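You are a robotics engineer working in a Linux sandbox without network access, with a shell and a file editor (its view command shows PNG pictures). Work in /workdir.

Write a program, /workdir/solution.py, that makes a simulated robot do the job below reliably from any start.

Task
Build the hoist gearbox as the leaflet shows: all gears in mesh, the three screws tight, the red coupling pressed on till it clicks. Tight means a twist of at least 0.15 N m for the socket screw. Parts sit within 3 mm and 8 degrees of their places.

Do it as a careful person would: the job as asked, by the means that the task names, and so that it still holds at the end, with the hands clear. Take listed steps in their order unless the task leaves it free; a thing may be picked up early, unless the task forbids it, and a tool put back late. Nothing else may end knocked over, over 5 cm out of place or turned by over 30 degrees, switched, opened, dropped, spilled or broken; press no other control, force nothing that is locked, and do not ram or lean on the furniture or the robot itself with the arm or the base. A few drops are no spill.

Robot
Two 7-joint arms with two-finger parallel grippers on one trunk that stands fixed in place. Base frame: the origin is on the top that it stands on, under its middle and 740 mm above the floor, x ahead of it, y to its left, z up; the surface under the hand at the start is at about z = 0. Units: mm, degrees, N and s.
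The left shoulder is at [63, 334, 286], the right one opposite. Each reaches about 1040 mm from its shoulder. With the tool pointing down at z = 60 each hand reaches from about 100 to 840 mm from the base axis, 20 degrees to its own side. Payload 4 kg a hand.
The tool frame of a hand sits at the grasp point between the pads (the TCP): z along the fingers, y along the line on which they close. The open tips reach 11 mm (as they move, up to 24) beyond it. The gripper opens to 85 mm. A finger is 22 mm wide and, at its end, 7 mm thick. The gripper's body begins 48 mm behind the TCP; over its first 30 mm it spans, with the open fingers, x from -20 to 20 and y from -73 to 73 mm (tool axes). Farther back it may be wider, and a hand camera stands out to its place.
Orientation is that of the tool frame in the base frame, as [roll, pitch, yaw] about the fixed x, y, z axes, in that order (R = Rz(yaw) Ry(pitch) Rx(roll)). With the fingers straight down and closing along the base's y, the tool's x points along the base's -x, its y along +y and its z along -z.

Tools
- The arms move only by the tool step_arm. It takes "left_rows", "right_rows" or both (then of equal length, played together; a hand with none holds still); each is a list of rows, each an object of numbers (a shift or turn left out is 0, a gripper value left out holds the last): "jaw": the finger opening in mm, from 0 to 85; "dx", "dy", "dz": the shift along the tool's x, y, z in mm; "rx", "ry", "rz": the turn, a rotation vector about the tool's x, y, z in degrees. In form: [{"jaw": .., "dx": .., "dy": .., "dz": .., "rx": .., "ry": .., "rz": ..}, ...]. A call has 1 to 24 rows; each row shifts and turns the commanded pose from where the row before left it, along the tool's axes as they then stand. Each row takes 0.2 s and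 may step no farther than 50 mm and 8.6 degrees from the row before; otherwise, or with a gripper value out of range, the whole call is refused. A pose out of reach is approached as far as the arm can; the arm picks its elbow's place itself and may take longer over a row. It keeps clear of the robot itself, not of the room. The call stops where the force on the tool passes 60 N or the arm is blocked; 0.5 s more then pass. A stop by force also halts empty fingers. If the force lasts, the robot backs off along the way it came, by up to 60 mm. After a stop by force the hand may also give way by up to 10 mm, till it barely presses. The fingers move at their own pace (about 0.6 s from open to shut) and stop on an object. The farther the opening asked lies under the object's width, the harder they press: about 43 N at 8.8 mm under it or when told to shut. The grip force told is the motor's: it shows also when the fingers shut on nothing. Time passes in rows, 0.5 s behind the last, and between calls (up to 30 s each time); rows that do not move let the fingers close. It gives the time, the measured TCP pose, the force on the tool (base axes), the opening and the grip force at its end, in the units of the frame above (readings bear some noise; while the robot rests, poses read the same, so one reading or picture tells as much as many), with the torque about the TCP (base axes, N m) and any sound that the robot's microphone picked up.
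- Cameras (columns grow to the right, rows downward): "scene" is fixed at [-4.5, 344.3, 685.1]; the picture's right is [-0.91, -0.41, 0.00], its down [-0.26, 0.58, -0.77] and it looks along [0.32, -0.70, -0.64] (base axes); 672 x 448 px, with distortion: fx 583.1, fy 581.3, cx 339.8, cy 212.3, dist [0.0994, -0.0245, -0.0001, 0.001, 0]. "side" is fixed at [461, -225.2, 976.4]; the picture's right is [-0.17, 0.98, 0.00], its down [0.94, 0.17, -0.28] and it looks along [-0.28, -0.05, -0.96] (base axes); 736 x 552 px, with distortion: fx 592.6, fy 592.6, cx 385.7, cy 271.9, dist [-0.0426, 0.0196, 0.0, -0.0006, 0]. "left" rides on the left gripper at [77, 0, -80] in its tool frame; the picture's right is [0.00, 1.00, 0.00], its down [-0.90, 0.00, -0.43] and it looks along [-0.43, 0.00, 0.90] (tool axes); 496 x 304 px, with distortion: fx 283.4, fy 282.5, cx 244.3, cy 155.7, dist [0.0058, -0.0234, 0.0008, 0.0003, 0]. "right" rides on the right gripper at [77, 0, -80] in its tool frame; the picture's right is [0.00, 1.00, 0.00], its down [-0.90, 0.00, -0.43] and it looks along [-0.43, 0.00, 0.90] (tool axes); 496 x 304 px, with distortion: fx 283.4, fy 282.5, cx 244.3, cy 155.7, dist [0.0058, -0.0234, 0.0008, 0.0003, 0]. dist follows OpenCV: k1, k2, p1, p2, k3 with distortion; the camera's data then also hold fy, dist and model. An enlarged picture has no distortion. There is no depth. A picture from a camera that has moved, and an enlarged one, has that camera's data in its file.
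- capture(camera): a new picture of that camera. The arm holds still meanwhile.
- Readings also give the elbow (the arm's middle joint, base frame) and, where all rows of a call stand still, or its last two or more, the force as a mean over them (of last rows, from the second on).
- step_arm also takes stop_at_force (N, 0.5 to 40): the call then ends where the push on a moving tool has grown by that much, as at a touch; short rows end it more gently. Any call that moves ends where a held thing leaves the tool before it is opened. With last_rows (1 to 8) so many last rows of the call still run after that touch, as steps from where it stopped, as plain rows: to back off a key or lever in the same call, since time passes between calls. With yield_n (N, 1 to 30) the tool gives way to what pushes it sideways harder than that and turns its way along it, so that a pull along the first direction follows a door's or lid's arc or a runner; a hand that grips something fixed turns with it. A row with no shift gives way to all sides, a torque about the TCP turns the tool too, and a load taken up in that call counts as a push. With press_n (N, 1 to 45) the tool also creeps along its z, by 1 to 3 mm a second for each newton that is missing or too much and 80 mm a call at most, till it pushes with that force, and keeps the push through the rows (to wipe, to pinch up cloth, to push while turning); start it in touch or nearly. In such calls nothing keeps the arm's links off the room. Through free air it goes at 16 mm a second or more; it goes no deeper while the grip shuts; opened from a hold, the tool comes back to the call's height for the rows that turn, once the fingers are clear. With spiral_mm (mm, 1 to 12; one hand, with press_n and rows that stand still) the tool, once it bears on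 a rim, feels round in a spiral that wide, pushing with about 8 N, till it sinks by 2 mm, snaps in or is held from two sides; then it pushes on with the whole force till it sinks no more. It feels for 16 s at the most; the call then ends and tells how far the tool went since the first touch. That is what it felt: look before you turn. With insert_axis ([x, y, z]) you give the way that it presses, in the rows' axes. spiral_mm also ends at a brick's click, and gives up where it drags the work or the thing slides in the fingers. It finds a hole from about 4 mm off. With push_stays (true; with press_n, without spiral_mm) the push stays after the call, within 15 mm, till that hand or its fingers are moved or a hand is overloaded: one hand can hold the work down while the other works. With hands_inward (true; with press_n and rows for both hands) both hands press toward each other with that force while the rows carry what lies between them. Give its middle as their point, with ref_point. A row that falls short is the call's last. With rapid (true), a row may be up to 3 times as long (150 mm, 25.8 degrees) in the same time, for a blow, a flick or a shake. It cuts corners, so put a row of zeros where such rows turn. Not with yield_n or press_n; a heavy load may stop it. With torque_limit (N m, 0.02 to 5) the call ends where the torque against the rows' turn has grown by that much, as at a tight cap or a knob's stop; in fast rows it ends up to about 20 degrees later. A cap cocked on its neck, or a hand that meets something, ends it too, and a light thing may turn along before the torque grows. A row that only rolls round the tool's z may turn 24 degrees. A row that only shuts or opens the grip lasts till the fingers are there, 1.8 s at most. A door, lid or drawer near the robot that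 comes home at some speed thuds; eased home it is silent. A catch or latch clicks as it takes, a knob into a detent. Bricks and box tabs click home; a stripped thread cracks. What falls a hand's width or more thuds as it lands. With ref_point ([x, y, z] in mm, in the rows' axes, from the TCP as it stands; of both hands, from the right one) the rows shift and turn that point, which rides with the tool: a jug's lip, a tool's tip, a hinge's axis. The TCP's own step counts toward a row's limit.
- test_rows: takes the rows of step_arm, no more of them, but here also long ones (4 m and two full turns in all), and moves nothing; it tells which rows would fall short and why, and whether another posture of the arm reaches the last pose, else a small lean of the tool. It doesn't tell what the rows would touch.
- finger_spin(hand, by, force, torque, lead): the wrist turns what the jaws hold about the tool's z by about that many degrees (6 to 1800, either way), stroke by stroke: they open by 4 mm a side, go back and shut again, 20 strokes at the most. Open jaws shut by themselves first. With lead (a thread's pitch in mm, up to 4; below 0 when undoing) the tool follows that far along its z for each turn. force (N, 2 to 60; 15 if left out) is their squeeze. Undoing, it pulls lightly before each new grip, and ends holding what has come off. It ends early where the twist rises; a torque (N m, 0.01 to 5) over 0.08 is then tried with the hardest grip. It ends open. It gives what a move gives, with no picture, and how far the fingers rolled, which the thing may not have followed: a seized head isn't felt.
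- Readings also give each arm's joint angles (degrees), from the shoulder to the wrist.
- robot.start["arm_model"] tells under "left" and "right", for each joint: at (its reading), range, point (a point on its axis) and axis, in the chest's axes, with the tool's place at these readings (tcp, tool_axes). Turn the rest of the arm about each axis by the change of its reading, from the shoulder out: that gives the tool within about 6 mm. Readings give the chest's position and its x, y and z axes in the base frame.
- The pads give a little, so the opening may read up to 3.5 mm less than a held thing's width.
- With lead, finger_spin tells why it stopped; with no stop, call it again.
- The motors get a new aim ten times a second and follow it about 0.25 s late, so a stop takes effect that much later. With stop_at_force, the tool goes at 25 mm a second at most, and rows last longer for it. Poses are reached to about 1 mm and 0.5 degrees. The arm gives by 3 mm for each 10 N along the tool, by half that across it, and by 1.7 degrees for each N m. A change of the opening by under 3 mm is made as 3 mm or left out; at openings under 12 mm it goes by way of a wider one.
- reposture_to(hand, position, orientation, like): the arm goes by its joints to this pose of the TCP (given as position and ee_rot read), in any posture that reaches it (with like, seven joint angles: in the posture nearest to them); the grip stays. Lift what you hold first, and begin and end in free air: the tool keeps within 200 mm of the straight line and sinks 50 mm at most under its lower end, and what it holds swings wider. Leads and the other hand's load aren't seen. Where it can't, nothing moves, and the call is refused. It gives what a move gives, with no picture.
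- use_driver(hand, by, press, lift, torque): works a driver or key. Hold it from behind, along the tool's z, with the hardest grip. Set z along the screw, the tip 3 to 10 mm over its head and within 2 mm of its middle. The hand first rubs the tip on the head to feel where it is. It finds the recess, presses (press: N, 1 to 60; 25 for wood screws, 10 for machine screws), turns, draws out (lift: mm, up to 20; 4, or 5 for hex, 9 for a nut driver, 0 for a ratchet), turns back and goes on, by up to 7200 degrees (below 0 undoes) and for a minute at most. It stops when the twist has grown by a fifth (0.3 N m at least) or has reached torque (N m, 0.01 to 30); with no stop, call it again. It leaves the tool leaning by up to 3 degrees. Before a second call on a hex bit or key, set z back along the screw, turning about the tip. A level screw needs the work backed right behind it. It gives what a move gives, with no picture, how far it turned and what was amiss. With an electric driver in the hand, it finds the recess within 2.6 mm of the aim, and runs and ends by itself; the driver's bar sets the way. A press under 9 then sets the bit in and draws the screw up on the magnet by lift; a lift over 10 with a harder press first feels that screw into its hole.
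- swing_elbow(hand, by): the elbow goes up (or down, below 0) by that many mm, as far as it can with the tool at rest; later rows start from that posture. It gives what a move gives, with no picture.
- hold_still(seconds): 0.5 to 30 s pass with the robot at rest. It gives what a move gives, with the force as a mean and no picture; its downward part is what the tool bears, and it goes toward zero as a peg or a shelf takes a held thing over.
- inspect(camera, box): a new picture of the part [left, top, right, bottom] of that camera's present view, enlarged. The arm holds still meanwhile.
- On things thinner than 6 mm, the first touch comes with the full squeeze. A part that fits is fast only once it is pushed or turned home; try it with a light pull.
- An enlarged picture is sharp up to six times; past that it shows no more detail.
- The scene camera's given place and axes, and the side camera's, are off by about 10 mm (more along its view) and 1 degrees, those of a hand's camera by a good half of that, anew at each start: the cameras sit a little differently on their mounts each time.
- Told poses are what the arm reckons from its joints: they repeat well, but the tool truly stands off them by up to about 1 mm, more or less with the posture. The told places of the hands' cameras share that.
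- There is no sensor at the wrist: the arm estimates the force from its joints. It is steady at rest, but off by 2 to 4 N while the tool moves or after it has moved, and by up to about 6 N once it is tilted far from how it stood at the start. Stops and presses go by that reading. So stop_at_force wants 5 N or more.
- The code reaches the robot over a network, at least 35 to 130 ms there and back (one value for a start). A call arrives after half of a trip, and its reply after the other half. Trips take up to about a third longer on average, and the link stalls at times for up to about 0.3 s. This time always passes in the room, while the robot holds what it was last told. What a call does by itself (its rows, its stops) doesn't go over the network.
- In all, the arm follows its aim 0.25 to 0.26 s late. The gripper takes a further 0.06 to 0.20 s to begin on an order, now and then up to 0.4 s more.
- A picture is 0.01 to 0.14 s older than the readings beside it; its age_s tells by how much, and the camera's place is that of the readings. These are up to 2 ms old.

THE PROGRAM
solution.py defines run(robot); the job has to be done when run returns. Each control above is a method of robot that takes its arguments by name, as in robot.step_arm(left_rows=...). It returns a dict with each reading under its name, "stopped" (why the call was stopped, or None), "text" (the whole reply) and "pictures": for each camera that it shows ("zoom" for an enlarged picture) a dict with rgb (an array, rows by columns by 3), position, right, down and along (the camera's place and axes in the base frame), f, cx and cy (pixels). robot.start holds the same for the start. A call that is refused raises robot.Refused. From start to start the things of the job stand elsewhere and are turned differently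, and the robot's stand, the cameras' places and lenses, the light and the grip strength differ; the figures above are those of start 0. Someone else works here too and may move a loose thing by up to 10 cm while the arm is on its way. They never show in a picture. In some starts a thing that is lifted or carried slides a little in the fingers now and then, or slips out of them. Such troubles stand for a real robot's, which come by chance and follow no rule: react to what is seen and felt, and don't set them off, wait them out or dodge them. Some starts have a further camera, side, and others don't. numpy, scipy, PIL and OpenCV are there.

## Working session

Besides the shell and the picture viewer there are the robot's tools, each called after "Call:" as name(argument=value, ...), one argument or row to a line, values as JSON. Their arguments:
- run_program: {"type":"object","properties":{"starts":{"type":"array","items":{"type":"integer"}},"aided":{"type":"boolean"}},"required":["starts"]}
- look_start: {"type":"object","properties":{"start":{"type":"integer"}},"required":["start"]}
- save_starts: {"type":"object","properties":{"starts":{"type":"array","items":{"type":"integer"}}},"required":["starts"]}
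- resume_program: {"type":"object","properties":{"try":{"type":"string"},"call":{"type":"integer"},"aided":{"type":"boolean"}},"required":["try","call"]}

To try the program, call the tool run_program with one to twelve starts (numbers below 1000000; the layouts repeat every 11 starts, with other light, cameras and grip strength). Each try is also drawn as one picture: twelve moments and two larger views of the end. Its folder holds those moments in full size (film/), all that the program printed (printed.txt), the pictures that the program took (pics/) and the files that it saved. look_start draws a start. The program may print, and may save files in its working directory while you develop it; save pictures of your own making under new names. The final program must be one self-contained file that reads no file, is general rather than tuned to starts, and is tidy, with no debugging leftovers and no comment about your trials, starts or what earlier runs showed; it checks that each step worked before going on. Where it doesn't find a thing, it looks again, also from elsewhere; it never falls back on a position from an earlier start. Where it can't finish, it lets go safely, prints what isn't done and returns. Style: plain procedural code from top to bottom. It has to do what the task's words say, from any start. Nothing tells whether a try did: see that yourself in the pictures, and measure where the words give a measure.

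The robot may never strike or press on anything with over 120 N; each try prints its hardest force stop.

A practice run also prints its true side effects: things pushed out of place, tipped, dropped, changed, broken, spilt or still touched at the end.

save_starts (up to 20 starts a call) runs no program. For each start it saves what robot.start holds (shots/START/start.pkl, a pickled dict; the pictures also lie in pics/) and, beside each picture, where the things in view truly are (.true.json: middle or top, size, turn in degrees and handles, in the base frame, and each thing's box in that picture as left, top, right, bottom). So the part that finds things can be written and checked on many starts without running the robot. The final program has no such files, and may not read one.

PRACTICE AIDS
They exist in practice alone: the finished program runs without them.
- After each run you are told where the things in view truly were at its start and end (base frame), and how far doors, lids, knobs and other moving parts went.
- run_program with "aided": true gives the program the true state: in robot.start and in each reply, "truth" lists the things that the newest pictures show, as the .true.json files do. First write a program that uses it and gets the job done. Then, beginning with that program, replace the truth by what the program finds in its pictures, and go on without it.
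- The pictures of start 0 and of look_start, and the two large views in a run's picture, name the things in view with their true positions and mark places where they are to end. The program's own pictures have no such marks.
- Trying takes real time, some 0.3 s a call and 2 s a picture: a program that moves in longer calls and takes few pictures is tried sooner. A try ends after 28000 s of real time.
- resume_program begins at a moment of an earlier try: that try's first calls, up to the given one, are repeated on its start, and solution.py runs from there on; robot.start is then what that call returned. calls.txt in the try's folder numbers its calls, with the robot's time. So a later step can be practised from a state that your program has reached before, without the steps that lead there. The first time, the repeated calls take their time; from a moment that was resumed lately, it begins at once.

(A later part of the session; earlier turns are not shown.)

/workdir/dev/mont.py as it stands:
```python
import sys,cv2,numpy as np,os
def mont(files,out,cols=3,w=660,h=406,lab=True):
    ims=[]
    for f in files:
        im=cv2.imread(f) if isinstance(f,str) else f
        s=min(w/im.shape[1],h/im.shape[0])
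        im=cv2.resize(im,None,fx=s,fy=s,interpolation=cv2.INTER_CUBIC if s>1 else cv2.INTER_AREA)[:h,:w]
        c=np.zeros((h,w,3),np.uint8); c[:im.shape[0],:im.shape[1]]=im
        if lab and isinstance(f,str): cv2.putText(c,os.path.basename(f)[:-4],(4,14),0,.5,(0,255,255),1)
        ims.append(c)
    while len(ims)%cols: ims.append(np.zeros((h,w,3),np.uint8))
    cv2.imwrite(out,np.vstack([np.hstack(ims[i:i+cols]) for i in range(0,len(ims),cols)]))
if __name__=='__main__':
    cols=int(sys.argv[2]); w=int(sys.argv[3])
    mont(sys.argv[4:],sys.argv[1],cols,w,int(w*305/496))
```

```bash
cd /workdir && cat src/c_vision.py src/d_survey.py
```

```text
# ---------------------------------------------------------------- seeing
# A view is an enlarged picture of the hand camera with its corrected place (eye) and axes.

def place_camera(view):
    view['eye'] = view['told_eye'] + view['told_axes'] @ S['mount'][:3]
    view['axes'] = view['told_axes'] @ turn(S['mount'][3:])


def project(view, points):
    d = (points - view['eye']) @ view['axes']
    return d[..., :2] / np.maximum(d[..., 2:], 1.0) * view['f'] + view['centre']


def pixels_per_mm(view, p):
    return view['f'] / max((p - view['eye']) @ view['axes'][:, 2], 50.0)


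def sample(image, uv):
    uv = np.clip(uv, -9000, 9000).astype(np.float32)
    return cv2.remap(image, uv[..., 0], uv[..., 1], cv2.INTER_LINEAR)


def look(robot, point=None, radius=None):
    """A view of the ball round the point, or else of all that the hand camera sees."""
    p, R = tool()
    lens = S['lens']
    size = np.array(lens['size'], float)
    box = np.r_[0, 0, size]
    if point is not None:
        wide = dict(lens, told_eye=p + R @ lens['offset'], told_axes=R @ lens['axes'])
        place_camera(wide)
        half = size * np.clip(radius * pixels_per_mm(wide, point) / size[1], 1 / 12, 1 / 2)
        middle = np.clip(project(wide, point), half, size - half)
        box = np.r_[middle - half, middle + half]
    picture = robot.inspect(camera='right', box=[int(round(b)) for b in box])['pictures']['zoom']
    view = dict(rgb=np.asarray(picture['rgb']), f=picture['f'], centre=np.array([picture['cx'], picture['cy']]),
                told_eye=np.array(picture['position'], float), told_axes=camera_axes(picture),
                tool=(p, R), opening=S['reading']['right_opening'])
    prepare(view)
    return view


def camera_axes(picture):
    return Rotation.from_matrix(np.stack([picture['right'], picture['down'], picture['along']], 1)).as_matrix()


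def prepare(view):
    """Adds the corrected camera, the picture's gradients and the mask of what the fingers leave free."""
    place_camera(view)
    view['image'] = np.sqrt(view['rgb'].astype(np.float32) / 255 + 0.01)
    view['gradient'] = np.dstack(gradients(view['image'], max(0.8, view['f'] / 1000)))
    free = np.ones(view['rgb'].shape[:2], np.uint8)
    (p, R), half, tip = view['tool'], view['opening'] / 2, finger_tip(view['opening'])
    for sign, (thick, low, high) in itertools.product((-1, 1), ((8, 0.5, -38), (14, -12, -38), (40, -34, -55))):
        corners = np.array(list(itertools.product((-11.5, 11.5), (sign * half, sign * (half + thick)),
                                                  (tip + low, tip + high))))
        cv2.fillConvexPoly(free, cv2.convexHull(project(view, corners @ R.T + p).round().astype(np.int32)), 0)
    view['free'] = cv2.erode(free, np.ones((5, 5)), borderValue=0).astype(np.float32)


def gradients(image, blur):
    smooth = cv2.GaussianBlur(image, (0, 0), blur)
    return cv2.Sobel(smooth, -1, 1, 0) / 8, cv2.Sobel(smooth, -1, 0, 1) / 8


def visible_edges(view, shape, p, R):
    """The shape's outline in the base frame, with its cylinders' side lines and without what they hide."""
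    eye = R.T @ (view['eye'] - p)
    outline = [shape['edges']]
    for radius, low, high in shape['rounds']:
        if flat(eye) > 1.5 * radius and high - low > 7:
            for sign in (-1, 1):
                foot = radius * heading(bearing(eye) + sign * np.degrees(np.arccos(radius / flat(eye))))
                outline.append(line(foot + low * UP, foot + high * UP, int(3 + (high - low) / 3)))
    outline = np.vstack(outline)
    rays = eye - outline[:, :3]
    shown = np.ones(len(outline), bool)
    for radius, low, high in shape['rounds']:
        limits = np.sort((np.array([[low + 0.05], [high - 0.05]]) - outline[:, 2]) / rays[:, 2], 0).clip(0, 1)
        nearest = np.clip(-(outline[:, :2] * rays[:, :2]).sum(1) / flat(rays) ** 2, *limits)
        shown &= (limits[1] <= limits[0]) | (flat(outline[:, :3] + nearest[:, None] * rays) > radius - 0.1)
    return moved(outline[shown], p, R)


def scan(view, outline, p, R, span, res, yaws):
    """Scores the outline (part frame) at each yaw, shifted in steps of res up to span in the part's own plane."""
    pad = int(flat(outline).max() / res) + 2
    half = int(span / res) + pad
    size = (2 * half + 1,) * 2
    image = cv2.GaussianBlur(view['image'], (0, 0), max(0.1, 0.4 * res * pixels_per_mm(view, p)))
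    lens = np.array([[view['f'], 0, view['centre'][0]], [0, view['f'], view['centre'][1]], [0, 0, 1]])
    scores = np.zeros((len(yaws), *size), np.float32)
    layers = np.round(outline[:, 2] / (2 * res))
    for layer in np.unique(layers):
        part = outline[layers == layer]
        corner = p + R @ [-half * res, -half * res, part[:, 2].mean()] - view['eye']
        plane = lens @ view['axes'].T @ np.stack([R[:, 0] * res, R[:, 1] * res, corner], 1)
        warped, free = (cv2.warpPerspective(im, plane, size, flags=cv2.INTER_LINEAR | cv2.WARP_INVERSE_MAP)
                        for im in (image, view['free']))
        gx, gy = gradients(warped, 0.6)
        weight = cv2.erode(free, np.ones((3, 3))) / ((gx * gx + gy * gy).sum(2) + 0.02 ** 2)
        fields = (gx * gx - gy * gy).sum(2) * weight, (2 * gx * gy).sum(2) * weight
        for score, yaw in zip(scores, yaws):
            turned = moved(part, 0, yawed(yaw))
            columns, rows = np.round(turned[:, :2].T / res + pad).astype(int)
            for field, wanted in zip(fields, (turned[:, 4] ** 2 - turned[:, 3] ** 2, -2 * turned[:, 3] * turned[:, 4])):
                kernel = np.zeros((2 * pad + 1,) * 2, np.float32)
                np.add.at(kernel, (rows, columns), wanted)
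                score += cv2.filter2D(field, -1, kernel, borderType=cv2.BORDER_CONSTANT)
    return scores[:, pad:-pad, pad:-pad] / len(outline)


def search(view, outline, p, R, span, res, yaws, count=1, apart=10.0):
    """The best few poses of a scan, each as (score, position, axes)."""
    scores = scan(view, outline, p, R, span, res, yaws)
    best, middle = scores.max(0), scores.shape[1] // 2
    found = []
    for _ in range(count):
        row, column = np.unravel_index(best.argmax(), best.shape)
        found.append((best[row, column], p + R @ [(column - middle) * res, (row - middle) * res, 0],
                      R @ yawed(yaws[scores[:, row, column].argmax()])))
        cv2.circle(best, (int(column), int(row)), int(apart / res), -1, -1)
    return found


def match(view, outline, reach):
    """Looks across each outline point, up to reach mm, for an edge that runs along it."""
    uv = project(view, outline[:, :3])
    along = project(view, outline[:, :3] + 0.1 * outline[:, 3:]) - uv
    normal = along[:, ::-1] * [1, -1] / (np.linalg.norm(along, axis=1, keepdims=True) + 1e-9)
    limit = max(1.2, reach * pixels_per_mm(view, outline[:, :3].mean(0)))
    offsets = np.linspace(-limit, limit, 25)
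    g = sample(view['gradient'], uv[:, None] + offsets[:, None] * normal[:, None])
    across = np.linalg.norm(g[..., :3] * normal[:, :1, None] + g[..., 3:] * normal[:, 1:, None], axis=2)
    peaks = (across[:, 1:-1] >= across[:, :-2]) & (across[:, 1:-1] > across[:, 2:])
    peaks &= across[:, 1:-1] > np.maximum(0.008, 0.88 * np.linalg.norm(g, axis=2)[:, 1:-1])
    merit = peaks * np.sqrt(across[:, 1:-1]) * np.exp(-(offsets[1:-1] / limit) ** 2)
    shown = sample(view['free'], uv[None])[0] > 0.5
    hit = shown & (merit.max(1) > 0)
    return shown, hit, uv + offsets[1:-1][merit.argmax(1), None] * normal, normal


def misfit(view, points, targets, normals):
    """The points' distances in pixels from their edges, and how these change with the points."""
    uv = project(view, points)
    depth = (points - view['eye']) @ view['axes'][:, 2:]
    slope = np.c_[normals * view['f'], -(normals * (uv - view['centre'])).sum(1)] / depth
    return ((uv - targets) * normals).sum(1), slope @ view['axes'].T


def robust_step(errors, jacobian, drift, slack, width):
    """A Gauss-Newton step with outliers weighted down; slack says how far each unknown may drift."""
    weights = 1 / (1 + (errors / width) ** 2)
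    stiffness = 1 / (np.asarray(slack, float) + 1e-4) ** 2
    return -np.linalg.solve((jacobian.T * weights) @ jacobian + np.diag(stiffness),
                            jacobian.T @ (weights * errors) + stiffness * drift)


def fit(views, shape, p, R, slack, reaches=(1.2, 0.7, 0.45, 0.3)):
    """Refines a pose on the views' edges; slack is for shifts along and turns about the base axes."""
    p0, R0 = p, R
    for reach in reaches:
        pairs = []
        for view in views:
            outline = visible_edges(view, shape, p, R)
            _, hit, targets, normals = match(view, outline, reach)
            pairs.append((view, (outline[hit, :3] - p) @ R, targets[hit], normals[hit]))
        width = max(0.5, 0.4 * reach * pixels_per_mm(views[0], p))
        for _ in range(4):
            errors, jacobian = [], []
            for view, points, targets, normals in pairs:
                error, slope = misfit(view, points @ R.T + p, targets, normals)
                errors.append(error)
                jacobian.append(np.c_[slope, np.radians(np.cross(points @ R.T, slope))])
            step = robust_step(np.concatenate(errors), np.vstack(jacobian), np.r_[p - p0, turn_of(R @ R0.T)],
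                               slack, width)
            p, R = p + step[:3], turn(step[3:]) @ R
    return agreement(views, shape, p, R), p, R


def agreement(views, shape, p, R):
    """The share of the shape's edges that the views bear out; it is low too if little of the shape shows."""
    hits = shown = total = 0
    for view in views:
        outline = visible_edges(view, shape, p, R)
        in_view, hit, _, _ = match(view, outline, 0.25)
        hits, shown, total = hits + hit.sum(), shown + in_view.sum(), total + len(outline)
    return hits / max(shown, 0.5 * total)


def yaws_of(shape, res):
    if shape['pitch'] == 360:
        return [0.0]
    count = int(np.ceil(np.radians(shape['pitch']) * flat(shape['edges']).max() / (1.5 * res)))
    return list(np.linspace(-shape['pitch'] / 2, shape['pitch'] / 2, count, endpoint=False))


def locate(view, shape, p, R, span, slack=(9, 9, 0.3, 0, 0, 9), shifts=(0,), yaws=None):
    """Finds a shape within span of a pose, which may also be off by one of the shifts. Gives agreement and pose."""
    res = max(0.3, 1.1 / pixels_per_mm(view, p), shape['radius'] / 70)
    outline = moved(visible_edges(view, shape, p, R), -p @ R, R.T)
    _, p, R = max((search(view, outline, p + shift, R, span, res, yaws or yaws_of(shape, res))[0] for shift in shifts),
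                  key=lambda found: found[0])
    slack = np.multiply(slack, [1, 1, 1, 1, 1, shape['pitch'] < 360])
    return fit([view], shape, p, R, slack, np.array([2, 1.3, 1, 0.6]) * max(res, 0.45))


def along_sight(p, distances):
    """Shifts along the hand camera's line of sight to the point."""
    sight = p - tool()[0] - tool()[1] @ S['lens']['offset']
    return np.outer(distances, sight / np.linalg.norm(sight))


def tone_fits(view, shape, p, R):
    """Whether a part at this pose would be in plain view, and the picture has its colour there."""
    uv = project(view, circles(shape['skin'])[:, :3] @ R.T + p)[None]
    shown = sample(view['free'], uv)[0] > 0.5
    if shown.mean() < 0.7:
        return False
    red, green, blue = np.median(sample(view['rgb'], uv)[0][shown], 0) + 2
    tone = np.log([red / green, green / blue, green / np.median(view['rgb'][..., 1])])
    return np.all((tone > shape['tone'][0]) & (tone < shape['tone'][1]))


# ---------------------------------------------------------------- finding the things

def get_ready(robot):
    S.clear()
    S.update(reading=robot.start, mount=np.zeros(6), parts=[], held=None, clicks=0)
    S['shoulder'] = np.array(robot.start['arm_model']['right']['point'][0]) * [1, 1, 0] + robot.start['chest position']
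    S['aim'] = p, R = tool()
    picture = robot.start['pictures']['right']
    S['lens'] = dict(f=picture['f'], centre=np.array([picture['cx'], picture['cy']]), size=picture['rgb'].shape[1::-1],
                     offset=R.T @ (picture['position'] - p), axes=R.T @ camera_axes(picture))
    park_left_arm(robot)
    travel(robot, S['shoulder'] * [1, 1, 0] + 330 * heading(-45) + 300 * UP, hand_axes(-45, 12))


def lookouts(shift=0):
    """Poses from which the hand camera sees the table round the right arm."""
    return [(S['shoulder'] * [1, 1, 0] + radius * heading(around + shift) + z * UP, hand_axes(around + shift, lean))
            for radius, z, lean, arounds in ((360, 240, 12, (-45, -5, 35, 70)), (190, 190, 0, (95, 45, -10, -65)))
            for around in arounds]


def hints(view, kind, z=0.0):
    """Poses in a wide view at which a part of this kind may stand at the height z, the likeliest first."""
    shape = KINDS[kind]
    outline = np.vstack([shape['edges'], LIP]) if kind == 'housing' else shape['edges']
    ray = view['axes'][:, 2]
    middle = view['eye'] + ray * (z - view['eye'][2]) / ray[2]
    res = max(1.0, shape['radius'] / 35)
    found = search(view, outline, middle, LEVEL, 0.8 * view['eye'][2], res, yaws_of(shape, 1.5 * res),
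                   8 if shape['radius'] < 25 else 2, shape['radius'])
    return [(p, R) for score, p, R in found if score > shape['hint'] and tone_fits(view, shape, p, R)]


def close_look(robot, kind, p, span):
    shape = KINDS[kind]
    return look(robot, p + shape['height'] / 2 * UP, max(flat(shape['edges']).max(), 0.55 * shape['height']) + span + 4)


def examine(robot, kind, p, R, span, **options):
    """Takes a close look for a part near the pose. Gives its pose, or None."""
    view = close_look(robot, kind, p, span)
    share, p, R = locate(view, KINDS[kind], p, R, span, **options)
    note('examine', kind, view['n'], share, p, bearing(R[:, 0]), tone_fits(view, KINDS[kind], p, R))  #dbg
    return (p, R) if share > KINDS[kind]['proof'] and tone_fits(view, KINDS[kind], p, R) else None


def find_housing(robot):
    for p, R in lookouts()[1:] + lookouts(-18):
        travel(robot, p, R, 85)
        for hint in hints(look(robot), 'housing'):
            pose = examine(robot, 'housing', *hint, 6, slack=(9, 9, 9, 1, 1, 9), shifts=along_sight(hint[0], (-15, -5, 5, 15)))
            if pose:
                S['housing'] = dict(kind='housing', p=pose[0] * [1, 1, 0], R=yawed(bearing(pose[1][:, 0])), home=True)
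                S['parts'].append(S['housing'])
                return
    raise Failed('the housing was not found')


def calibrate(robot):
    """Corrects the hand camera's place, and the housing's, from views of the housing from several sides."""
    housing, views, marks = S['housing'], [], []
    keys = np.array([(x, y, top) for x, y, _, _, top in KINDS['housing']['solids'] if top > 22])

    def errors(x):
        S['mount'] = x[:6]
        points = keys @ (yawed(x[8]) @ housing['R']).T + housing['p'] + [x[6], x[7], 0]
        rows = [x[:6] / [30, 30, 30, 4, 4, 4]]
        for view, mark in zip(views, marks):
            place_camera(view)
            rows.append((project(view, points) - mark).ravel() / pixels_per_mm(view, housing['p']))
        return np.concatenate(rows)

    for twist, lean, distance, aside in ((0, 0, 150, 0), (0, 0, 110, 45), (100, 0, 110, 0), (50, -25, 120, 0),
                                         (-50, 15, 110, 0), (-100, 0, 110, 0), (0, 0, 110, -45), (0, 0, 90, 0)):
        middle = housing['p'] + BOSS_TOP * UP
        R = hand_axes(azimuth(middle) + twist, lean)
        travel(robot, middle - distance * R[:, 2] + aside * R[:, 1], R)
        view = look(robot, middle, 100)
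        share, p, R = locate(view, KINDS['housing'], housing['p'], housing['R'], 25, (9, 9, 9, 1, 1, 9),
                             along_sight(middle, (-4, 0, 4) if views else range(-20, 21, 4)), range(-4, 5))
        if share > KINDS['housing']['proof']:
            views.append(view)
            marks.append(project(view, keys @ R.T + p))
            x = least_squares(errors, np.r_[S['mount'], 0, 0, 0], loss='soft_l1', f_scale=0.5).x
            misses = errors(x)[6:]
            housing.update(p=housing['p'] + [x[6], x[7], 0], R=yawed(x[8]) @ housing['R'])
    if len(views) < 5 or np.median(np.abs(misses)) > 0.6:
        raise Failed('the hand camera could not be calibrated on the housing')
    note('calibrated', len(views), S['mount'], housing['p'], bearing(housing['R'][:, 0]), np.sqrt((misses ** 2).mean()))  #dbg


def parts_of(kind, home=None):
    return [part for part in S['parts'] if part['kind'] == kind and home in (None, part['home'])]


def missing_kinds():
    return [kind for kind, shape in KINDS.items() if len(parts_of(kind)) < shape.get('count', 0)]


def look_round(robot):
    """Adds the missing parts that show from where the hand is."""
    view = look(robot)
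    for kind in missing_kinds():
        for p, R in hints(view, kind, 10 if kind == 'screw' else 0):
            if kind in missing_kinds() and clearances(part_points(kind) * 0.5 @ R.T + p, solids()).min() > 0:
                pose = examine(robot, kind, p, R, 5)
                if pose:
                    S['parts'].append(dict(kind=kind, p=pose[0], R=pose[1], home=False))


def survey(robot):
    for p, R in lookouts()[::-1] + lookouts(-18):
        if not missing_kinds():
            return
        travel(robot, p, R, None if S['held'] else 85)
        look_round(robot)
```

```bash
cd /workdir && cat src/e_handle.py src/f_steps.py dev/t_screw.py dev/t_steps.py dev/hooks.py dev/build.py
```

```text
# ---------------------------------------------------------------- handling the parts

JAW_ROOM = 8.0  # how much wider than a part the jaws open
RING_WALL, SCREW_ASIDE = 56.07, 6.5  # where the pads' middle goes: from the ring's axis; beside a screw's


def pose_of(part):
    return part['p'], part['R']


def held_pose():
    return joined(tool(), S['held']['in hand'])


def tool_for(p, R):
    """The tool's pose that puts the held part at this pose."""
    return joined((p, R), inverse(S['held']['in hand']))


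def best_pose(poses, part, room=JAW_ROOM, least=0.5, opening=None):
    """Of these tool poses the one that is in reach and has most room, with the least lean and twist; or None."""
    opening = KINDS[part['kind']]['width'] if opening is None else opening
    hand, rings = hand_points(opening, opening + room), solids(part)
    best, best_merit = None, -np.inf
    for p, R in poses:
        cost = abs(twist_of(p, R)) / 60 + tilt(-R) / 5
        if wrist_room(p, R) > 6 and abs(twist_of(p, R)) < 130 and 6 - cost > best_merit:
            gap = hand_clearance(hand @ R.T + p, rings)
            if gap > least and min(gap, 6) - cost > best_merit:
                best, best_merit = (p, R), min(gap, 6) - cost
    return best


def grips(part, leans):
    """The tool poses in which the part can be gripped: gears on a tooth, the cover with two lugs in view."""
    kind, shape = part['kind'], KINDS[part['kind']]
    first, step = {'ring': (90, shape['pitch']), 'planet': (90, 12), 'cover': (60, 120)}.get(kind, (0, 10))
    offsets = {'ring': [(0, RING_WALL), (0, -RING_WALL)], 'screw': [(SCREW_ASIDE, 0)]}.get(kind, [(0, 0)])
    for lean, side, (x, y) in itertools.product(leans, bearing(part['R'][:, 0]) + first + np.arange(0, 359, step), offsets):
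        R, slant = hand_axes(side, lean), 11 * np.sin(np.radians(lean))
        height = abs(slant) + (3 if lean and shape['grip'] < 10 else shape['grip'])
        yield part['p'] + yawed(side) @ [x + 0.8 * slant, y, height] - finger_tip(shape['width']) * R[:, 2], R


def forget(*parts):
    S['parts'] = [part for part in S['parts'] if not any(part is other for other in parts)]


def forget_loose_parts():
    forget(*(part for part in S['parts'] if not part['home'] and part is not S['held']))


def pick(robot, part, grip):
    """Looks at the part once more, grips it and lifts it a little."""
    shape = KINDS[part['kind']]
    on_part = joined(inverse(pose_of(part)), grip)
    above = shape['height'] - shape['grip']
    travel(robot, grip[0] + (above + 24) * UP, grip[1], shape['width'] + JAW_ROOM)
    pose = examine(robot, part['kind'], *pose_of(part), 6)
    if not pose:
        forget(part)
        raise Retry('it is no longer where it was')
    part['p'], part['R'] = pose
    p, R = joined(pose, on_part)
    settle(robot, p + (above + 4) * UP, R, inverse(on_part)[0], 0.8)
    if move(robot, S['aim'][0] + (p[2] - tool()[0][2]) * UP, step=5, stop_at_force=9):
        rise(robot, above + 10)
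        forget_loose_parts()
        raise Retry('the fingers met something')
    before = tool()
    opening = set_jaws(robot, 0)
    note('grip', part['kind'], 'lean', tilt(-R), 'twist', twist_of(p, R), 'off', (before[0] - p) @ R, (tool()[0] - p) @ R, opening)  #dbg
    if not shape['width'] - 4 < opening < shape['width'] + 1.5:
        set_jaws(robot, shape['width'] + JAW_ROOM)
        rise(robot, above + 10)
        forget(part)
        raise Retry('the grip missed')
    offset, axes = joined(inverse(tool()), pose)
    offset[1] = inverse(on_part)[0][1]
    part['in hand'], S['held'] = (offset, axes), part
    rise(robot, 12, 5)


def let_go(robot, room=JAW_ROOM):
    part, shape = S['held'], KINDS[S['held']['kind']]
    part['p'], part['R'] = held_pose()
    S['held'] = None
    set_jaws(robot, shape['width'] + room)
    rise(robot, shape['height'] - shape['grip'] + 24, 10)


def check_grip(robot):
    """Measures how the held part sits in the fingers."""
    part, (p, R) = S['held'], held_pose()
    view = close_look(robot, part['kind'], p, 3)
    small = KINDS[part['kind']]['radius'] < 10
    share, p_seen, R_seen = locate(view, KINDS[part['kind']], p, R, 3, (9, 9, 0.02 if small else 0.2, 0.2, 0.2, 9))
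    note('in hand', part['kind'], view['n'], share, (p_seen - p) @ tool()[1], turn_of(R_seen @ R.T) @ tool()[1])  #dbg
    part['in hand'] = joined(inverse(tool()), (p_seen, R_seen))


def push(robot, depth, force):
    """Goes down by the depth, or until the push has grown to the force, and eases off. Gives whether it was stopped."""
    stopped = move(robot, S['aim'][0] - depth * UP, step=2.5, stop_at_force=force)
    note('push', force, bool(stopped), held_pose()[0] if S['held'] else tool()[0], S['reading']['right_wrist_force'])  #dbg
    if tool()[0][2] - S['aim'][0][2] > 1.5:
        rise(robot, tool()[0][2] - S['aim'][0][2] - 0.5)
    return bool(stopped)


def foot_height():
    return held_pose()[0][2]


def free_spots(part):
    """Places among the known things, in reach of an upright hand, the roomiest and nearest first."""
    spots = np.array([S['shoulder'] * [1, 1, 0] + radius * heading(around)
                      for radius in range(270, 380, 8) for around in np.arange(-90, 110, 1.5)])
    spots = spots[S['table'].find_simplex(spots[:, :2]) >= 0]
    rings = solids(part)
    rings[:, 4] = 300
    room = clearances(spots, rings) - KINDS[part['kind']]['radius']
    return spots[np.argsort(0.02 * flat(spots - part['p']) - np.minimum(room, 30))[:200:5]]


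def set_down(robot):
    """Stands the held part on a free place of the table."""
    part = S['held']
    for spot in free_spots(part):
        pose = best_pose([tool_for(spot, yawed(yaw)) for yaw in range(0, 360, 10)], part, least=3)
        if pose:
            travel(robot, pose[0] + 25 * UP, pose[1])
            rise(robot, -18, 9)
            push(robot, foot_height() + 1.5, 8)
            let_go(robot)
            part['p'][2], part['R'] = 0, yawed(bearing(part['R'][:, 0]))
            return
    raise Failed('there is no free place on the table')


def take(robot, kind):
    """Takes a loose part of this kind in an upright grip. One that stands too near the arm is moved out first."""
    if missing_kinds():
        look_round(robot)
        survey(robot)
    loose = sorted(parts_of(kind, False), key=lambda part: -flat(part['p'] - S['shoulder']))
    if not loose:
        raise Retry('none was found')
    for leans in ([0], [-10, 10, -20, 20, -28, 28, -36, 36, 44]):
        for part in loose:
            grip = best_pose(grips(part, leans), part)
            if grip:
                pick(robot, part, grip)
                if leans == [0]:
                    return part
                set_down(robot)
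                return take(robot, kind)
    raise Failed('there is no room to grip it')


def bring_over(robot, seat, yaws, entry, release):
    """Carries the held part over its seat, with its foot just above entry. release is its height when let go."""
    part = S['held']
    pose = best_pose([tool_for(np.r_[seat[:2], release], yawed(yaw)) for yaw in yaws], part, 5, -1)
    if not pose:
        raise Failed('the hand has no room at its place')
    goal = np.r_[seat[:2], entry + 3], joined(pose, part['in hand'])[1]
    travel(robot, tool_for(*goal)[0] + 6 * UP, pose[1])
    check_grip(robot)
    settle(robot, *tool_for(*goal), part['in hand'][0], 0.35)
    note('over', held_pose()[0] - goal[0], turn_of(held_pose()[1] @ goal[1].T))  #dbg
    return goal


def wiggle(robot, goal, size, twist, force):
    """Circles and twists the held part about its goal under a steady push."""
    p = np.r_[goal[0][:2], foot_height()]
    poses = [(p + size * heading(60 * i), yawed(twist * np.sin(i * np.pi / 4)) @ goal[1]) for i in range(15)]
    play(robot, [tool_for(*pose) for pose in poses + [(p, goal[1])]], press_n=force)
    note('wiggle', size, held_pose()[0], S['reading']['right_wrist_force'])  #dbg


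def work_in(robot, goal, bite, release, twist, force):
    """Lowers the held part to release: gently, feeling for the way in, and with the force once it is below bite."""
    push(robot, foot_height() - release + 0.6, 8)
    for size in (0.5, 1.0, 1.5, 2.0):
        if foot_height() > bite:
            wiggle(robot, goal, size, size * twist, 7)
    for _ in range(2):
        if release + 1.2 < foot_height() <= bite:
            push(robot, foot_height() - release + 0.3 * force, force)
        if release + 1.2 < foot_height() <= bite:
            wiggle(robot, goal, 0.5, 0.5 * twist, force / 2)
    return foot_height() <= bite


def height_over_seat(robot, part, seat):
    """Looks how far a part that was let go stands over its seat. Gives None if it is not there."""
    shape = KINDS[part['kind']]
    view = close_look(robot, part['kind'], seat + 4 * UP, 6)
    share, p, R = locate(view, shape, seat, yawed(bearing(part['R'][:, 0])), 1.0, (0.03, 0.03, 9, 0.2, 0.2, 9),
                         np.outer(np.arange(0, 18, 1.5), UP))
    note('seated', part['kind'], view['n'], share, p - seat, turn_of(R))  #dbg
    if share < shape['proof'] or flat(p - seat) > 2:
        return None
    part['p'], part['R'] = p, R
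    return p[2] - seat[2]


def press_down(robot, part, top, opening, force):
    """Pushes on the part with the finger tips; top is the place of its top face once it is home."""
    pose = best_pose([(top + finger_tip(opening) * UP, hand_axes(side)) for side in range(0, 360, 10)], part, 0, -1, opening)
    if not pose:
        raise Failed('the fingers have no room to press on it')
    (p, R), above = pose, part['p'][2] + KINDS[part['kind']]['height'] - top[2]
    travel(robot, p + (above + 12) * UP, R, opening)
    settle(robot, p + (above + 3) * UP, R, np.zeros(3), 0.7)
    push(robot, above + 4 + 0.3 * force, force)
    rise(robot, above + 25)


# ---------------------------------------------------------------- the leaflet's steps

PRESS = {'bush': 12, 'planet': 19, 'sun': 0, 'cover': 20}


def on_housing(radius, angle, z):
    return S['housing']['p'] + S['housing']['R'] @ (radius * heading(angle)) + z * UP


def mark_table():
    points = np.vstack([part_points(part['kind']) @ part['R'].T + part['p'] for part in S['parts']])
    S['table'] = Delaunay(points[:, :2])
    S['far edge'] = max(part['p'][0] + KINDS[part['kind']]['radius'] for part in S['parts'])


def put_in(robot, kind, seat, yaws, entry, bite, release, twist=0.0, force=30):
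    for _ in range(4):
        try:
            part = take(robot, kind)
            break
        except Retry as why:
            note('RETRY', why)  #dbg
    goal = bring_over(robot, seat, yaws, entry, release)
    if not work_in(robot, goal, bite, release, twist, force):
        raise Failed('stuck')
    let_go(robot, 5)
    height = height_over_seat(robot, part, seat)
    for force in (35, 40):
        if height is not None and height > 1.2 and kind in PRESS:
            press_down(robot, part, seat + KINDS[kind]['height'] * UP, PRESS[kind], force)
            height = height_over_seat(robot, part, seat)
    if height is None or height > 1.5:
        raise Failed('not seated')
    part['home'] = True
    checkpoint(kind + str(len(parts_of(kind, True))))  #dbg
    return part


def fit_bushes(robot):
    for radius, angle in ((0, 0), (PIN_CIRCLE, 0), (PIN_CIRCLE, 120), (PIN_CIRCLE, 240))[len(parts_of('bush', True)):]:
        put_in(robot, 'bush', on_housing(radius, angle, FLOOR), range(0, 360, 10), PIN_TOP, 30, FLOOR)


def fit_ring(robot):
    put_in(robot, 'ring', on_housing(0, 0, FLOOR), range(0, 360, 4), 22, 19, FLOOR, 1.0)


def fit_planets(robot):
    ring = parts_of('ring')[0]
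    for angle in (0, 120, 240)[len(parts_of('planet', True)):]:
        seat = on_housing(PIN_CIRCLE, angle, FLOOR)
        towards = bearing(seat - S['housing']['p'])
        yaw = towards - 24 * ((towards - bearing(ring['R'][:, 0])) * 42 / 360 + 0.5)
        put_in(robot, 'planet', seat, yaw + np.arange(0, 360, 24), 34, 30.5, 27, 3.0, 18)


def fit_sun(robot):
    phases = []
    for planet in parts_of('planet'):
        towards = bearing(planet['p'] - S['housing']['p'])
        phases.append(towards - 30 * (0.5 - (towards + 180 - bearing(planet['R'][:, 0])) / 24))
    yaw = bearing(sum(heading(12 * phase) for phase in phases)) / 12
    note('sun phases', wrap(np.array(phases) - yaw, 30))  #dbg
    put_in(robot, 'sun', on_housing(0, 0, FLOOR), yaw + np.arange(0, 360, 30), PIN_TOP, 30, FLOOR, 4.0)


def fit_cover(robot):
    put_in(robot, 'cover', on_housing(0, 0, FLOOR), bearing(S['housing']['R'][:, 0]) + np.array([60, 180, 300]), 93, 19, FLOOR, 0.5)


def run(robot):
    robot = _Proxy(robot); t = _time.time()
    try:
        _resume()
        seat = on_housing(SCREW_CIRCLE, 60, FLOOR)
        out = bearing(seat - S['housing']['p'])
        part = take(robot, 'screw')
        off = bearing(held_pose()[1][:, 0]) - side_of(tool()[1])
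        goal = bring_over(robot, seat, [out + off], LUG_TOP, 24)
        push(robot, foot_height() - 20, 8)
        checkpoint('screw_in')
        look(robot, seat + 24 * UP, 30)
        def at(angle, z):
            return tool_for(np.r_[seat[:2], z], yawed(out + off + angle))
        def arc(a, b, z0, z1, n):
            return [at(a + (b - a) * i / n, z0 + (z1 - z0) * i / n) for i in range(1, n + 1)]
        z = foot_height() - 1.0
        play(robot, arc(0, -25, z, z, 4))
        for k in range(14):
            z1 = z - 50 / 360 * 1.25
            poses = [at(-25, z)] + arc(-25, 25, z, z, 7) + [at(25, z)] * 2 + arc(25, -25, z, z1, 7) + [at(-25, z1)]
            S['held'], held = S['held'], None
            play(robot, poses, [17] + [None] * 8 + [0])
            z = z1
            note('stroke', k, z, held_pose()[0], S['reading']['right_wrist_force'], S['reading']['right_torque'], S['reading']['right_opening'])
            if k % 4 == 1: look(robot, seat + 24 * UP, 20)
        let_go(robot, 4)
        height_over_seat(robot, part, seat)
    except Exception:
        print(_tb.format_exc()[-300:])
    print(_time.time() - t, _time.process_time())
def run(robot):
    robot = _Proxy(robot); t = _time.time()
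    try:
        if not _resume():
            get_ready(robot)
            find_housing(robot)
            calibrate(robot)
            survey(robot)
            checkpoint('survey')
        if 'table' not in S: mark_table()
        for kind, step in (('bush', fit_bushes), ('ring', fit_ring), ('planet', fit_planets), ('sun', fit_sun), ('cover', fit_cover)):
            if len(parts_of(kind, True)) < KINDS[kind]['count']:
                step(robot)
    except Exception:
        print(_tb.format_exc()[-300:])
    print(_time.time() - t, _time.process_time())
# ---- development hooks
import pickle as _pk, time as _time, base64 as _b64, zlib as _zl, traceback as _tb
np.set_printoptions(precision=2, suppress=True, linewidth=200)
_look = look
_N = [0]
_CALLS = [0]
_LOG = open('log.txt', 'w')
_FULL = open('full.txt', 'w')
def _fmt(a):
    return f'{a:.2f}' if isinstance(a, (float, np.floating)) else str(a)
def note(*a):
    line = f"[{_CALLS[0]} t{S['reading']['time_s']:.0f}] " + ' '.join(map(_fmt, a))
    print(line, file=_LOG, flush=True); print(line, file=_FULL, flush=True)
_SKIP = ('time_s', 'left_', 'right_', 'right joints', 'chest ')
def note_reply(r, options):
    extra = ' | '.join(l for l in r['text'].splitlines() if not l.startswith(_SKIP))
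    print(f"   #{_CALLS[0]} {r['right_position']} {r['right_ee_rot']} F{r['right_wrist_force']} T{r['right_torque']} o{r['right_opening']} g{r['right_gripper_force']} j{np.round(r['right_joint angles']).astype(int).tolist()} {options or ''} {extra}", file=_FULL, flush=True)
    if extra and 'changed by as much' not in extra: print(f'   #{_CALLS[0]} {extra}', file=_LOG, flush=True)
def look(robot, point=None, radius=None):
    v = _look(robot, point, radius)
    _pk.dump({k: v[k] for k in ('rgb', 'f', 'centre', 'told_eye', 'told_axes', 'tool', 'opening')} | dict(mount=S['mount'].copy(), point=point, parts=S['parts'], held=S['held']), open(f'v{_N[0]:03d}.pkl', 'wb'))
    v['n'] = _N[0]; _N[0] += 1
    return v
class _Proxy:
    def __init__(self, robot): self._r = robot; self.start = robot.start; self.Refused = robot.Refused
    def __getattr__(self, name):
        f = getattr(self._r, name)
        def call(**k):
            _CALLS[0] += 1
            return f(**k)
        return call
def checkpoint(name):
    note('CHECKPOINT', name, 'call', _CALLS[0])
    st = dict(S); st['reading'] = {k: v for k, v in S['reading'].items() if k != 'pictures'}
    _pk.dump((st, _CALLS[0]), open(f'state_{name}.pkl', 'wb'))
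_STATE = None
def _resume():
    if _STATE is None: return False
    st, _CALLS[0] = _pk.loads(_zl.decompress(_b64.b64decode(_STATE)))
    S.clear(); S.update(st)
    return True
"""build.py final | dev MAIN [STATE.pkl]"""
import sys, glob, base64, zlib, re
src=''.join(open(f).read() for f in sorted(glob.glob('/workdir/src/*.py')))
if sys.argv[1]=='final':
    src=''.join(l for l in src.splitlines(True) if not l.rstrip().endswith('#dbg')).rstrip()+'\n'
else:
    hooks=open('/workdir/dev/hooks.py').read()
    if len(sys.argv)>3:
        hooks=hooks.replace('_STATE = None','_STATE = %r'%base64.b64encode(zlib.compress(open(sys.argv[3],'rb').read())).decode())
        import pickle; print('resume at call',pickle.load(open(sys.argv[3],'rb'))[1])
    src+='\n'+hooks+'\n'+open('/workdir/dev/'+sys.argv[2]+'.py').read()
compile(src,'solution.py','exec')
open('/workdir/solution.py','w').write(src)
```

View /workdir/start0/pics/000_side.png

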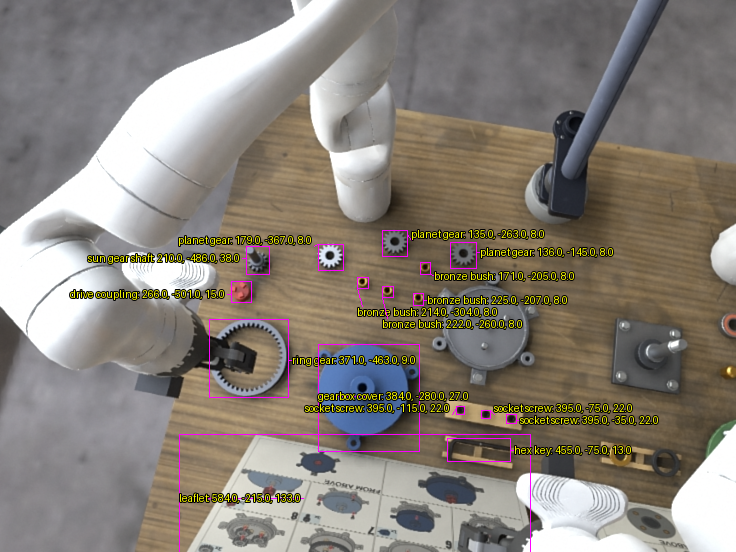

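```bash
cd /workdir && ls runs v | head -100; cat runs/016_start0/log.txt; tail -30 runs/016_start0/full.txt | cut -c1-260; cat runs/017_start0/printed.txt; cat dev/t_round.py dev/off.py dev/pk.py; nproc
```

```text
runs:
002_start0
003_start0
004_start1
005_start1
006_start12
007_start12
008_start0
009_start2
009_start3
009_start4
009_start5
009_start6
009_start7
010_start0
010_start3
010_start5
011_start0
012_start0
013_start0
014_start0
015_start0
016_start0
017_start0

v:
a.png
b.png
m.png
m008.png
sc0.png
sc1.png
[324 t551] examine screw 0 0.91 [394.19 -35.36  10.08] 0.01 True
[328 t556] grip screw lean 0.00 twist -1.36 off [ 0.63 -1.01  0.37] [ 0.85 -0.96  0.17] 12.70
[331 t560] in hand screw 1 0.95 [ 0.64 -0.01 -0.  ] [-0.02  0.13  0.  ]
[333 t563] over [ 0.34 -0.03 -0.42] [ 0.05 -0.17  0.11]
[334 t565] push 8 True [296.02 -18.45  23.78] [-0.9, 0.3, 0.2]
[334 t565] CHECKPOINT screw_in call 334
[337 t572] stroke 0 22.61 [295.92 -18.22  22.48] [-0.1, 0.9, 0.0] [-0.26, -0.22, -0.01] 13.20
[338 t577] stroke 1 22.43 [295.97 -18.19  22.78] [-0.3, 1.7, -0.1] [-0.25, -0.05, -0.22] 12.70
[340 t582] stroke 2 22.26 [295.89 -18.16  22.69] [0.3, 1.7, 1.8] [0.0, -0.1, -0.09] 12.70
[341 t587] stroke 3 22.09 [296.36 -18.    23.87] [0.5, 1.7, 2.2] [0.02, -0.37, -0.09] 11.60
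[342 t592] stroke 4 21.91 [296.27 -17.97  23.57] [0.7, 2.2, 3.1] [-0.19, -0.14, 0.0] 11.60
[343 t597] stroke 5 21.74 [296.36 -18.06  23.07] [0.0, 3.4, 0.1] [-0.07, -0.18, -0.14] 11.60
[345 t602] stroke 6 21.57 [296.42 -17.99  23.37] [3.2, 3.2, 0.2] [-0.38, 0.11, 0.03] 11.60
[346 t607] stroke 7 21.39 [296.14 -18.21  23.28] [-1.2, 3.9, 0.8] [-0.1, -0.22, -0.16] 11.60
[347 t612] stroke 8 21.22 [296.48 -18.18  22.27] [-0.1, 4.1, 2.1] [-0.27, -0.12, -0.12] 12.40
[348 t617] stroke 9 21.05 [295.78 -18.8   22.52] [-2.4, 0.8, 0.0] [-0.19, -0.24, -0.04] 12.70
[350 t622] stroke 10 20.87 [295.9  -18.7   22.71] [-1.6, 1.3, 1.1] [-0.25, -0.21, -0.22] 13.20
[351 t627] stroke 11 20.70 [296.79 -17.98  22.46] [0.1, 4.2, 0.2] [-0.19, -0.24, -0.25] 12.70
[352 t632] stroke 12 20.53 [296.41 -18.31  22.58] [-2.1, 2.2, 0.7] [-0.01, -0.21, -0.12] 11.60
[353 t637] stroke 13 20.35 [296.37 -18.4   22.48] [-1.6, 3.4, -0.9] [-0.23, -0.33, 0.1] 11.60
[357 t640] seated screw 7 0.80 [-0.68 -0.83  3.01] [-0.17 -0.09 -4.69]
[337 t572] stroke 0 22.61 [295.92 -18.22  22.48] [-0.1, 0.9, 0.0] [-0.26, -0.22, -0.01] 13.20
   #338 [301.5, -14.4, 64.1] [-179.9, 0.1, 35.1] F[-0.3, 1.7, -0.1] T[-0.25, -0.05, -0.22] o12.7 g42.5 j[59, 33, 9, 115, -10, 33, -8]  
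[338 t577] stroke 1 22.43 [295.97 -18.19  22.78] [-0.3, 1.7, -0.1] [-0.25, -0.05, -0.22] 12.70
   #340 [301.6, -14.5, 64.0] [-179.6, 0.2, 35.2] F[0.3, 1.7, 1.8] T[0.0, -0.1, -0.09] o12.7 g42.5 j[59, 33, 9, 115, -10, 33, -7]  
[340 t582] stroke 2 22.26 [295.89 -18.16  22.69] [0.3, 1.7, 1.8] [0.0, -0.1, -0.09] 12.70
   #341 [301.8, -14.2, 65.2] [180.0, 0.0, 35.0] F[0.5, 1.7, 2.2] T[0.02, -0.37, -0.09] o11.6 g42.1 j[60, 33, 10, 115, -10, 33, -8]  
[341 t587] stroke 3 22.09 [296.36 -18.    23.87] [0.5, 1.7, 2.2] [0.02, -0.37, -0.09] 11.60
   #342 [301.8, -14.3, 64.9] [-179.8, 0.0, 34.9] F[0.7, 2.2, 3.1] T[-0.19, -0.14, 0.0] o11.6 g42.6 j[59, 33, 10, 115, -10, 33, -8]  
[342 t592] stroke 4 21.91 [296.27 -17.97  23.57] [0.7, 2.2, 3.1] [-0.19, -0.14, 0.0] 11.60
   #343 [301.9, -14.4, 64.4] [-179.8, 0.0, 34.8] F[0.0, 3.4, 0.1] T[-0.07, -0.18, -0.14] o11.6 g42.7 j[59, 33, 10, 115, -10, 33, -8]  
[343 t597] stroke 5 21.74 [296.36 -18.06  23.07] [0.0, 3.4, 0.1] [-0.07, -0.18, -0.14] 11.60
   #345 [302.0, -14.4, 64.7] [-179.7, 0.0, 34.7] F[3.2, 3.2, 0.2] T[-0.38, 0.11, 0.03] o11.6 g42.3 j[59, 33, 10, 115, -10, 33, -8]  
[345 t602] stroke 6 21.57 [296.42 -17.99  23.37] [3.2, 3.2, 0.2] [-0.38, 0.11, 0.03] 11.60
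   #346 [301.8, -14.6, 64.6] [-179.6, 0.1, 35.1] F[-1.2, 3.9, 0.8] T[-0.1, -0.22, -0.16] o11.6 g42.9 j[59, 33, 9, 115, -10, 33, -7]  
[346 t607] stroke 7 21.39 [296.14 -18.21  23.28] [-1.2, 3.9, 0.8] [-0.1, -0.22, -0.16] 11.60
   #347 [302.0, -14.5, 63.6] [-179.8, 0.0, 35.0] F[-0.1, 4.1, 2.1] T[-0.27, -0.12, -0.12] o12.4 g43.0 j[59, 33, 10, 115, -10, 33, -8]  
[347 t612] stroke 8 21.22 [296.48 -18.18  22.27] [-0.1, 4.1, 2.1] [-0.27, -0.12, -0.12] 12.40
   #348 [301.5, -14.9, 63.8] [-179.9, 0.4, 35.0] F[-2.4, 0.8, 0.0] T[-0.19, -0.24, -0.04] o12.7 g42.2 j[59, 33, 10, 115, -10, 33, -7]  
[348 t617] stroke 9 21.05 [295.78 -18.8   22.52] [-2.4, 0.8, 0.0] [-0.19, -0.24, -0.04] 12.70
   #350 [301.6, -14.9, 64.0] [-179.8, 0.3, 35.0] F[-1.6, 1.3, 1.1] T[-0.25, -0.21, -0.22] o13.2 g42.9 j[60, 33, 10, 115, -11, 33, -7]  
[350 t622] stroke 10 20.87 [295.9  -18.7   22.71] [-1.6, 1.3, 1.1] [-0.25, -0.21, -0.22] 13.20
   #351 [302.3, -14.4, 63.8] [-179.7, -0.1, 35.0] F[0.1, 4.2, 0.2] T[-0.19, -0.24, -0.25] o12.7 g42.3 j[60, 33, 11, 115, -11, 33, -6]  
[351 t627] stroke 11 20.70 [296.79 -17.98  22.46] [0.1, 4.2, 0.2] [-0.19, -0.24, -0.25] 12.70
   #352 [302.0, -14.6, 63.9] [-179.8, 0.1, 34.9] F[-2.1, 2.2, 0.7] T[-0.01, -0.21, -0.12] o11.6 g42.5 j[59, 33, 10, 115, -10, 33, -8]  
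[352 t632] stroke 12 20.53 [296.41 -18.31  22.58] [-2.1, 2.2, 0.7] [-0.01, -0.21, -0.12] 11.60
   #353 [301.9, -14.6, 63.8] [-179.9, 0.1, 35.2] F[-1.6, 3.4, -0.9] T[-0.23, -0.33, 0.1] o11.6 g43.3 j[59, 33, 10, 115, -10, 33, -8]  
[353 t637] stroke 13 20.35 [296.37 -18.4   22.48] [-1.6, 3.4, -0.9] [-0.23, -0.33, 0.1] 11.60
   #355 [301.7, -14.9, 63.9] [-179.9, 0.1, 35.2] F[-1.7, 1.6, -0.6] T[-0.27, -0.32, 0.08] o17.6 g0.0 j[59, 33, 10, 115, -10, 33, -8]  
   #356 [301.6, -14.9, 94.7] [-179.9, 0.1, 35.2] F[0.2, -0.1, -0.9] T[0.1, 0.12, -0.18] o17.6 g0.0 j[60, 29, 10, 113, -8, 38, -9]  
[357 t640] seated screw 7 0.80 [-0.68 -0.83  3.01] [-0.17 -0.09 -4.69]
def run(robot):
    robot = _Proxy(robot); _resume()
    p, R = np.array([330, -150, 160.]), hand_axes(36)
    travel(robot, p, R, 30)
    def rep(tag):
        print(tag, tool()[0] - S['aim'][0], turn_of(tool()[1] @ S['aim'][1].T), file=_LOG, flush=True)
    rep('start')
    for _ in range(4):
        move(robot, S['aim'][0] - 0.96 * UP, step=0.0401); rep('tiny dz')
    for _ in range(3):
        play(robot, [(S['aim'][0], yawed(0.04 * i) @ S['aim'][1]) for i in range(1, 25)]); rep('tiny rz')
    for _ in range(3):
        p, R = S['aim']
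        play(robot, [(p + 6.5 * (heading(36 + a) - heading(36)), yawed(a) @ R) for a in (8, 16, 24, 32, 40, 48, 48, 40, 32, 24, 16, 8, 0)]); rep('arc')
    for j in (17, 0, 17, 0):
        set_jaws(robot, j); rep(j)
    for _ in range(3):
        p, R = S['aim']
        play(robot, [(p, R)] + [(p - 0.2 * i * UP, R) for i in range(1, 6)] + [(p - UP, R)] * 2, [17] + [None] * 6 + [0]); rep('jaw+dz')
    for _ in range(2):
        p, R = S['aim']; t0 = S['reading']['time_s']
        play(robot, [(p + 6.5 * (heading(36 + a) - heading(36)), yawed(a) @ R) for a in (24, 48, 48, 24, 0)], rapid=True); rep(S['reading']['time_s'] - t0)
    _LOG.close()
"""offline helpers"""
import pickle, glob, json, re, time, sys, os
import numpy as np, cv2
ROOT='/workdir/'
for _f in sorted(glob.glob(ROOT+'src/*.py')):
    exec(compile(open(_f).read(), _f, 'exec'))
sys.path.insert(0,ROOT+'dev')
from mont import mont
S["mount"]=np.zeros(6)
def note(*a): print(*a)
np.set_printoptions(precision=2, suppress=True, linewidth=160)
def load(run, n, own=False):
    d=glob.glob(ROOT+f'runs/{run:03d}_*')[0] if isinstance(run,int) else run
    v=pickle.load(open(f'{d}/v{n:03d}.pkl','rb'))
    if own: S['mount']=v['mount']
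    prepare(v); return v
def draw(v, items=(), scale=2, label=None):
    im=cv2.resize(np.ascontiguousarray(v['rgb'][...,::-1]),None,fx=scale,fy=scale,interpolation=cv2.INTER_CUBIC)
    cols=[(0,255,0),(0,0,255),(255,0,255),(255,255,0),(0,255,255),(255,0,0)]
    for i,(shape,p,R) in enumerate(items):
        shape=KINDS[shape] if isinstance(shape,str) else shape
        uv=(project(v,visible_edges(v,shape,p,R)[:,:3])+.5)*scale-.5
        for u in uv:
            if abs(u).max()<5000: cv2.circle(im,tuple(np.round(u*8).astype(int)),6,cols[i%6],-1,cv2.LINE_AA,3)
    if label: cv2.putText(im,str(label),(5,22),0,.7,(0,255,255),2)
    return im
def truth(start):
    out={}
    for f in glob.glob(ROOT+f'shots/{start%11}/pics/*.true.json'):
        d=json.load(open(f))
        for t in (d['things'] if isinstance(d,dict) and 'things' in d else d): out[t['name']]=t
    return out
NAMES={'bronze bush':'bush','planet gear':'planet','sun gear shaft':'sun','ring gear':'ring','gearbox cover':'cover','socket screw':'screw','drive coupling':'coupling'}
def truths(start):
    out=[]
    for f in glob.glob(ROOT+f'shots/{start%11}/pics/*.true.json'):
        for t in json.load(open(f))['things']:
            if t['name'] in NAMES:
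                k=NAMES[t['name']]; c=np.array(t['centre'])
                if k=='cover': c=np.array([390,-270,0.])
                if not any(k==k2 and flat(c-c2)<3 for k2,c2 in out): out.append((k,c))
    return out
import sys,pickle
sys.path.insert(0,'/workdir/dev')
from mont import mont
import os,cv2
out,cols,w=sys.argv[1],int(sys.argv[2]),int(sys.argv[3])
ims=[]
for f in sys.argv[4:]:
    z=pickle.load(open(f,'rb'))
    z=z[0] if isinstance(z,tuple) else z
    im=z['rgb'][:,:,::-1].copy(); cv2.putText(im,os.path.basename(f)[:-4],(4,14),0,.45,(0,255,255),1); ims.append(im)
mont(ims,out,cols,w,int(w*305/496))
2
```

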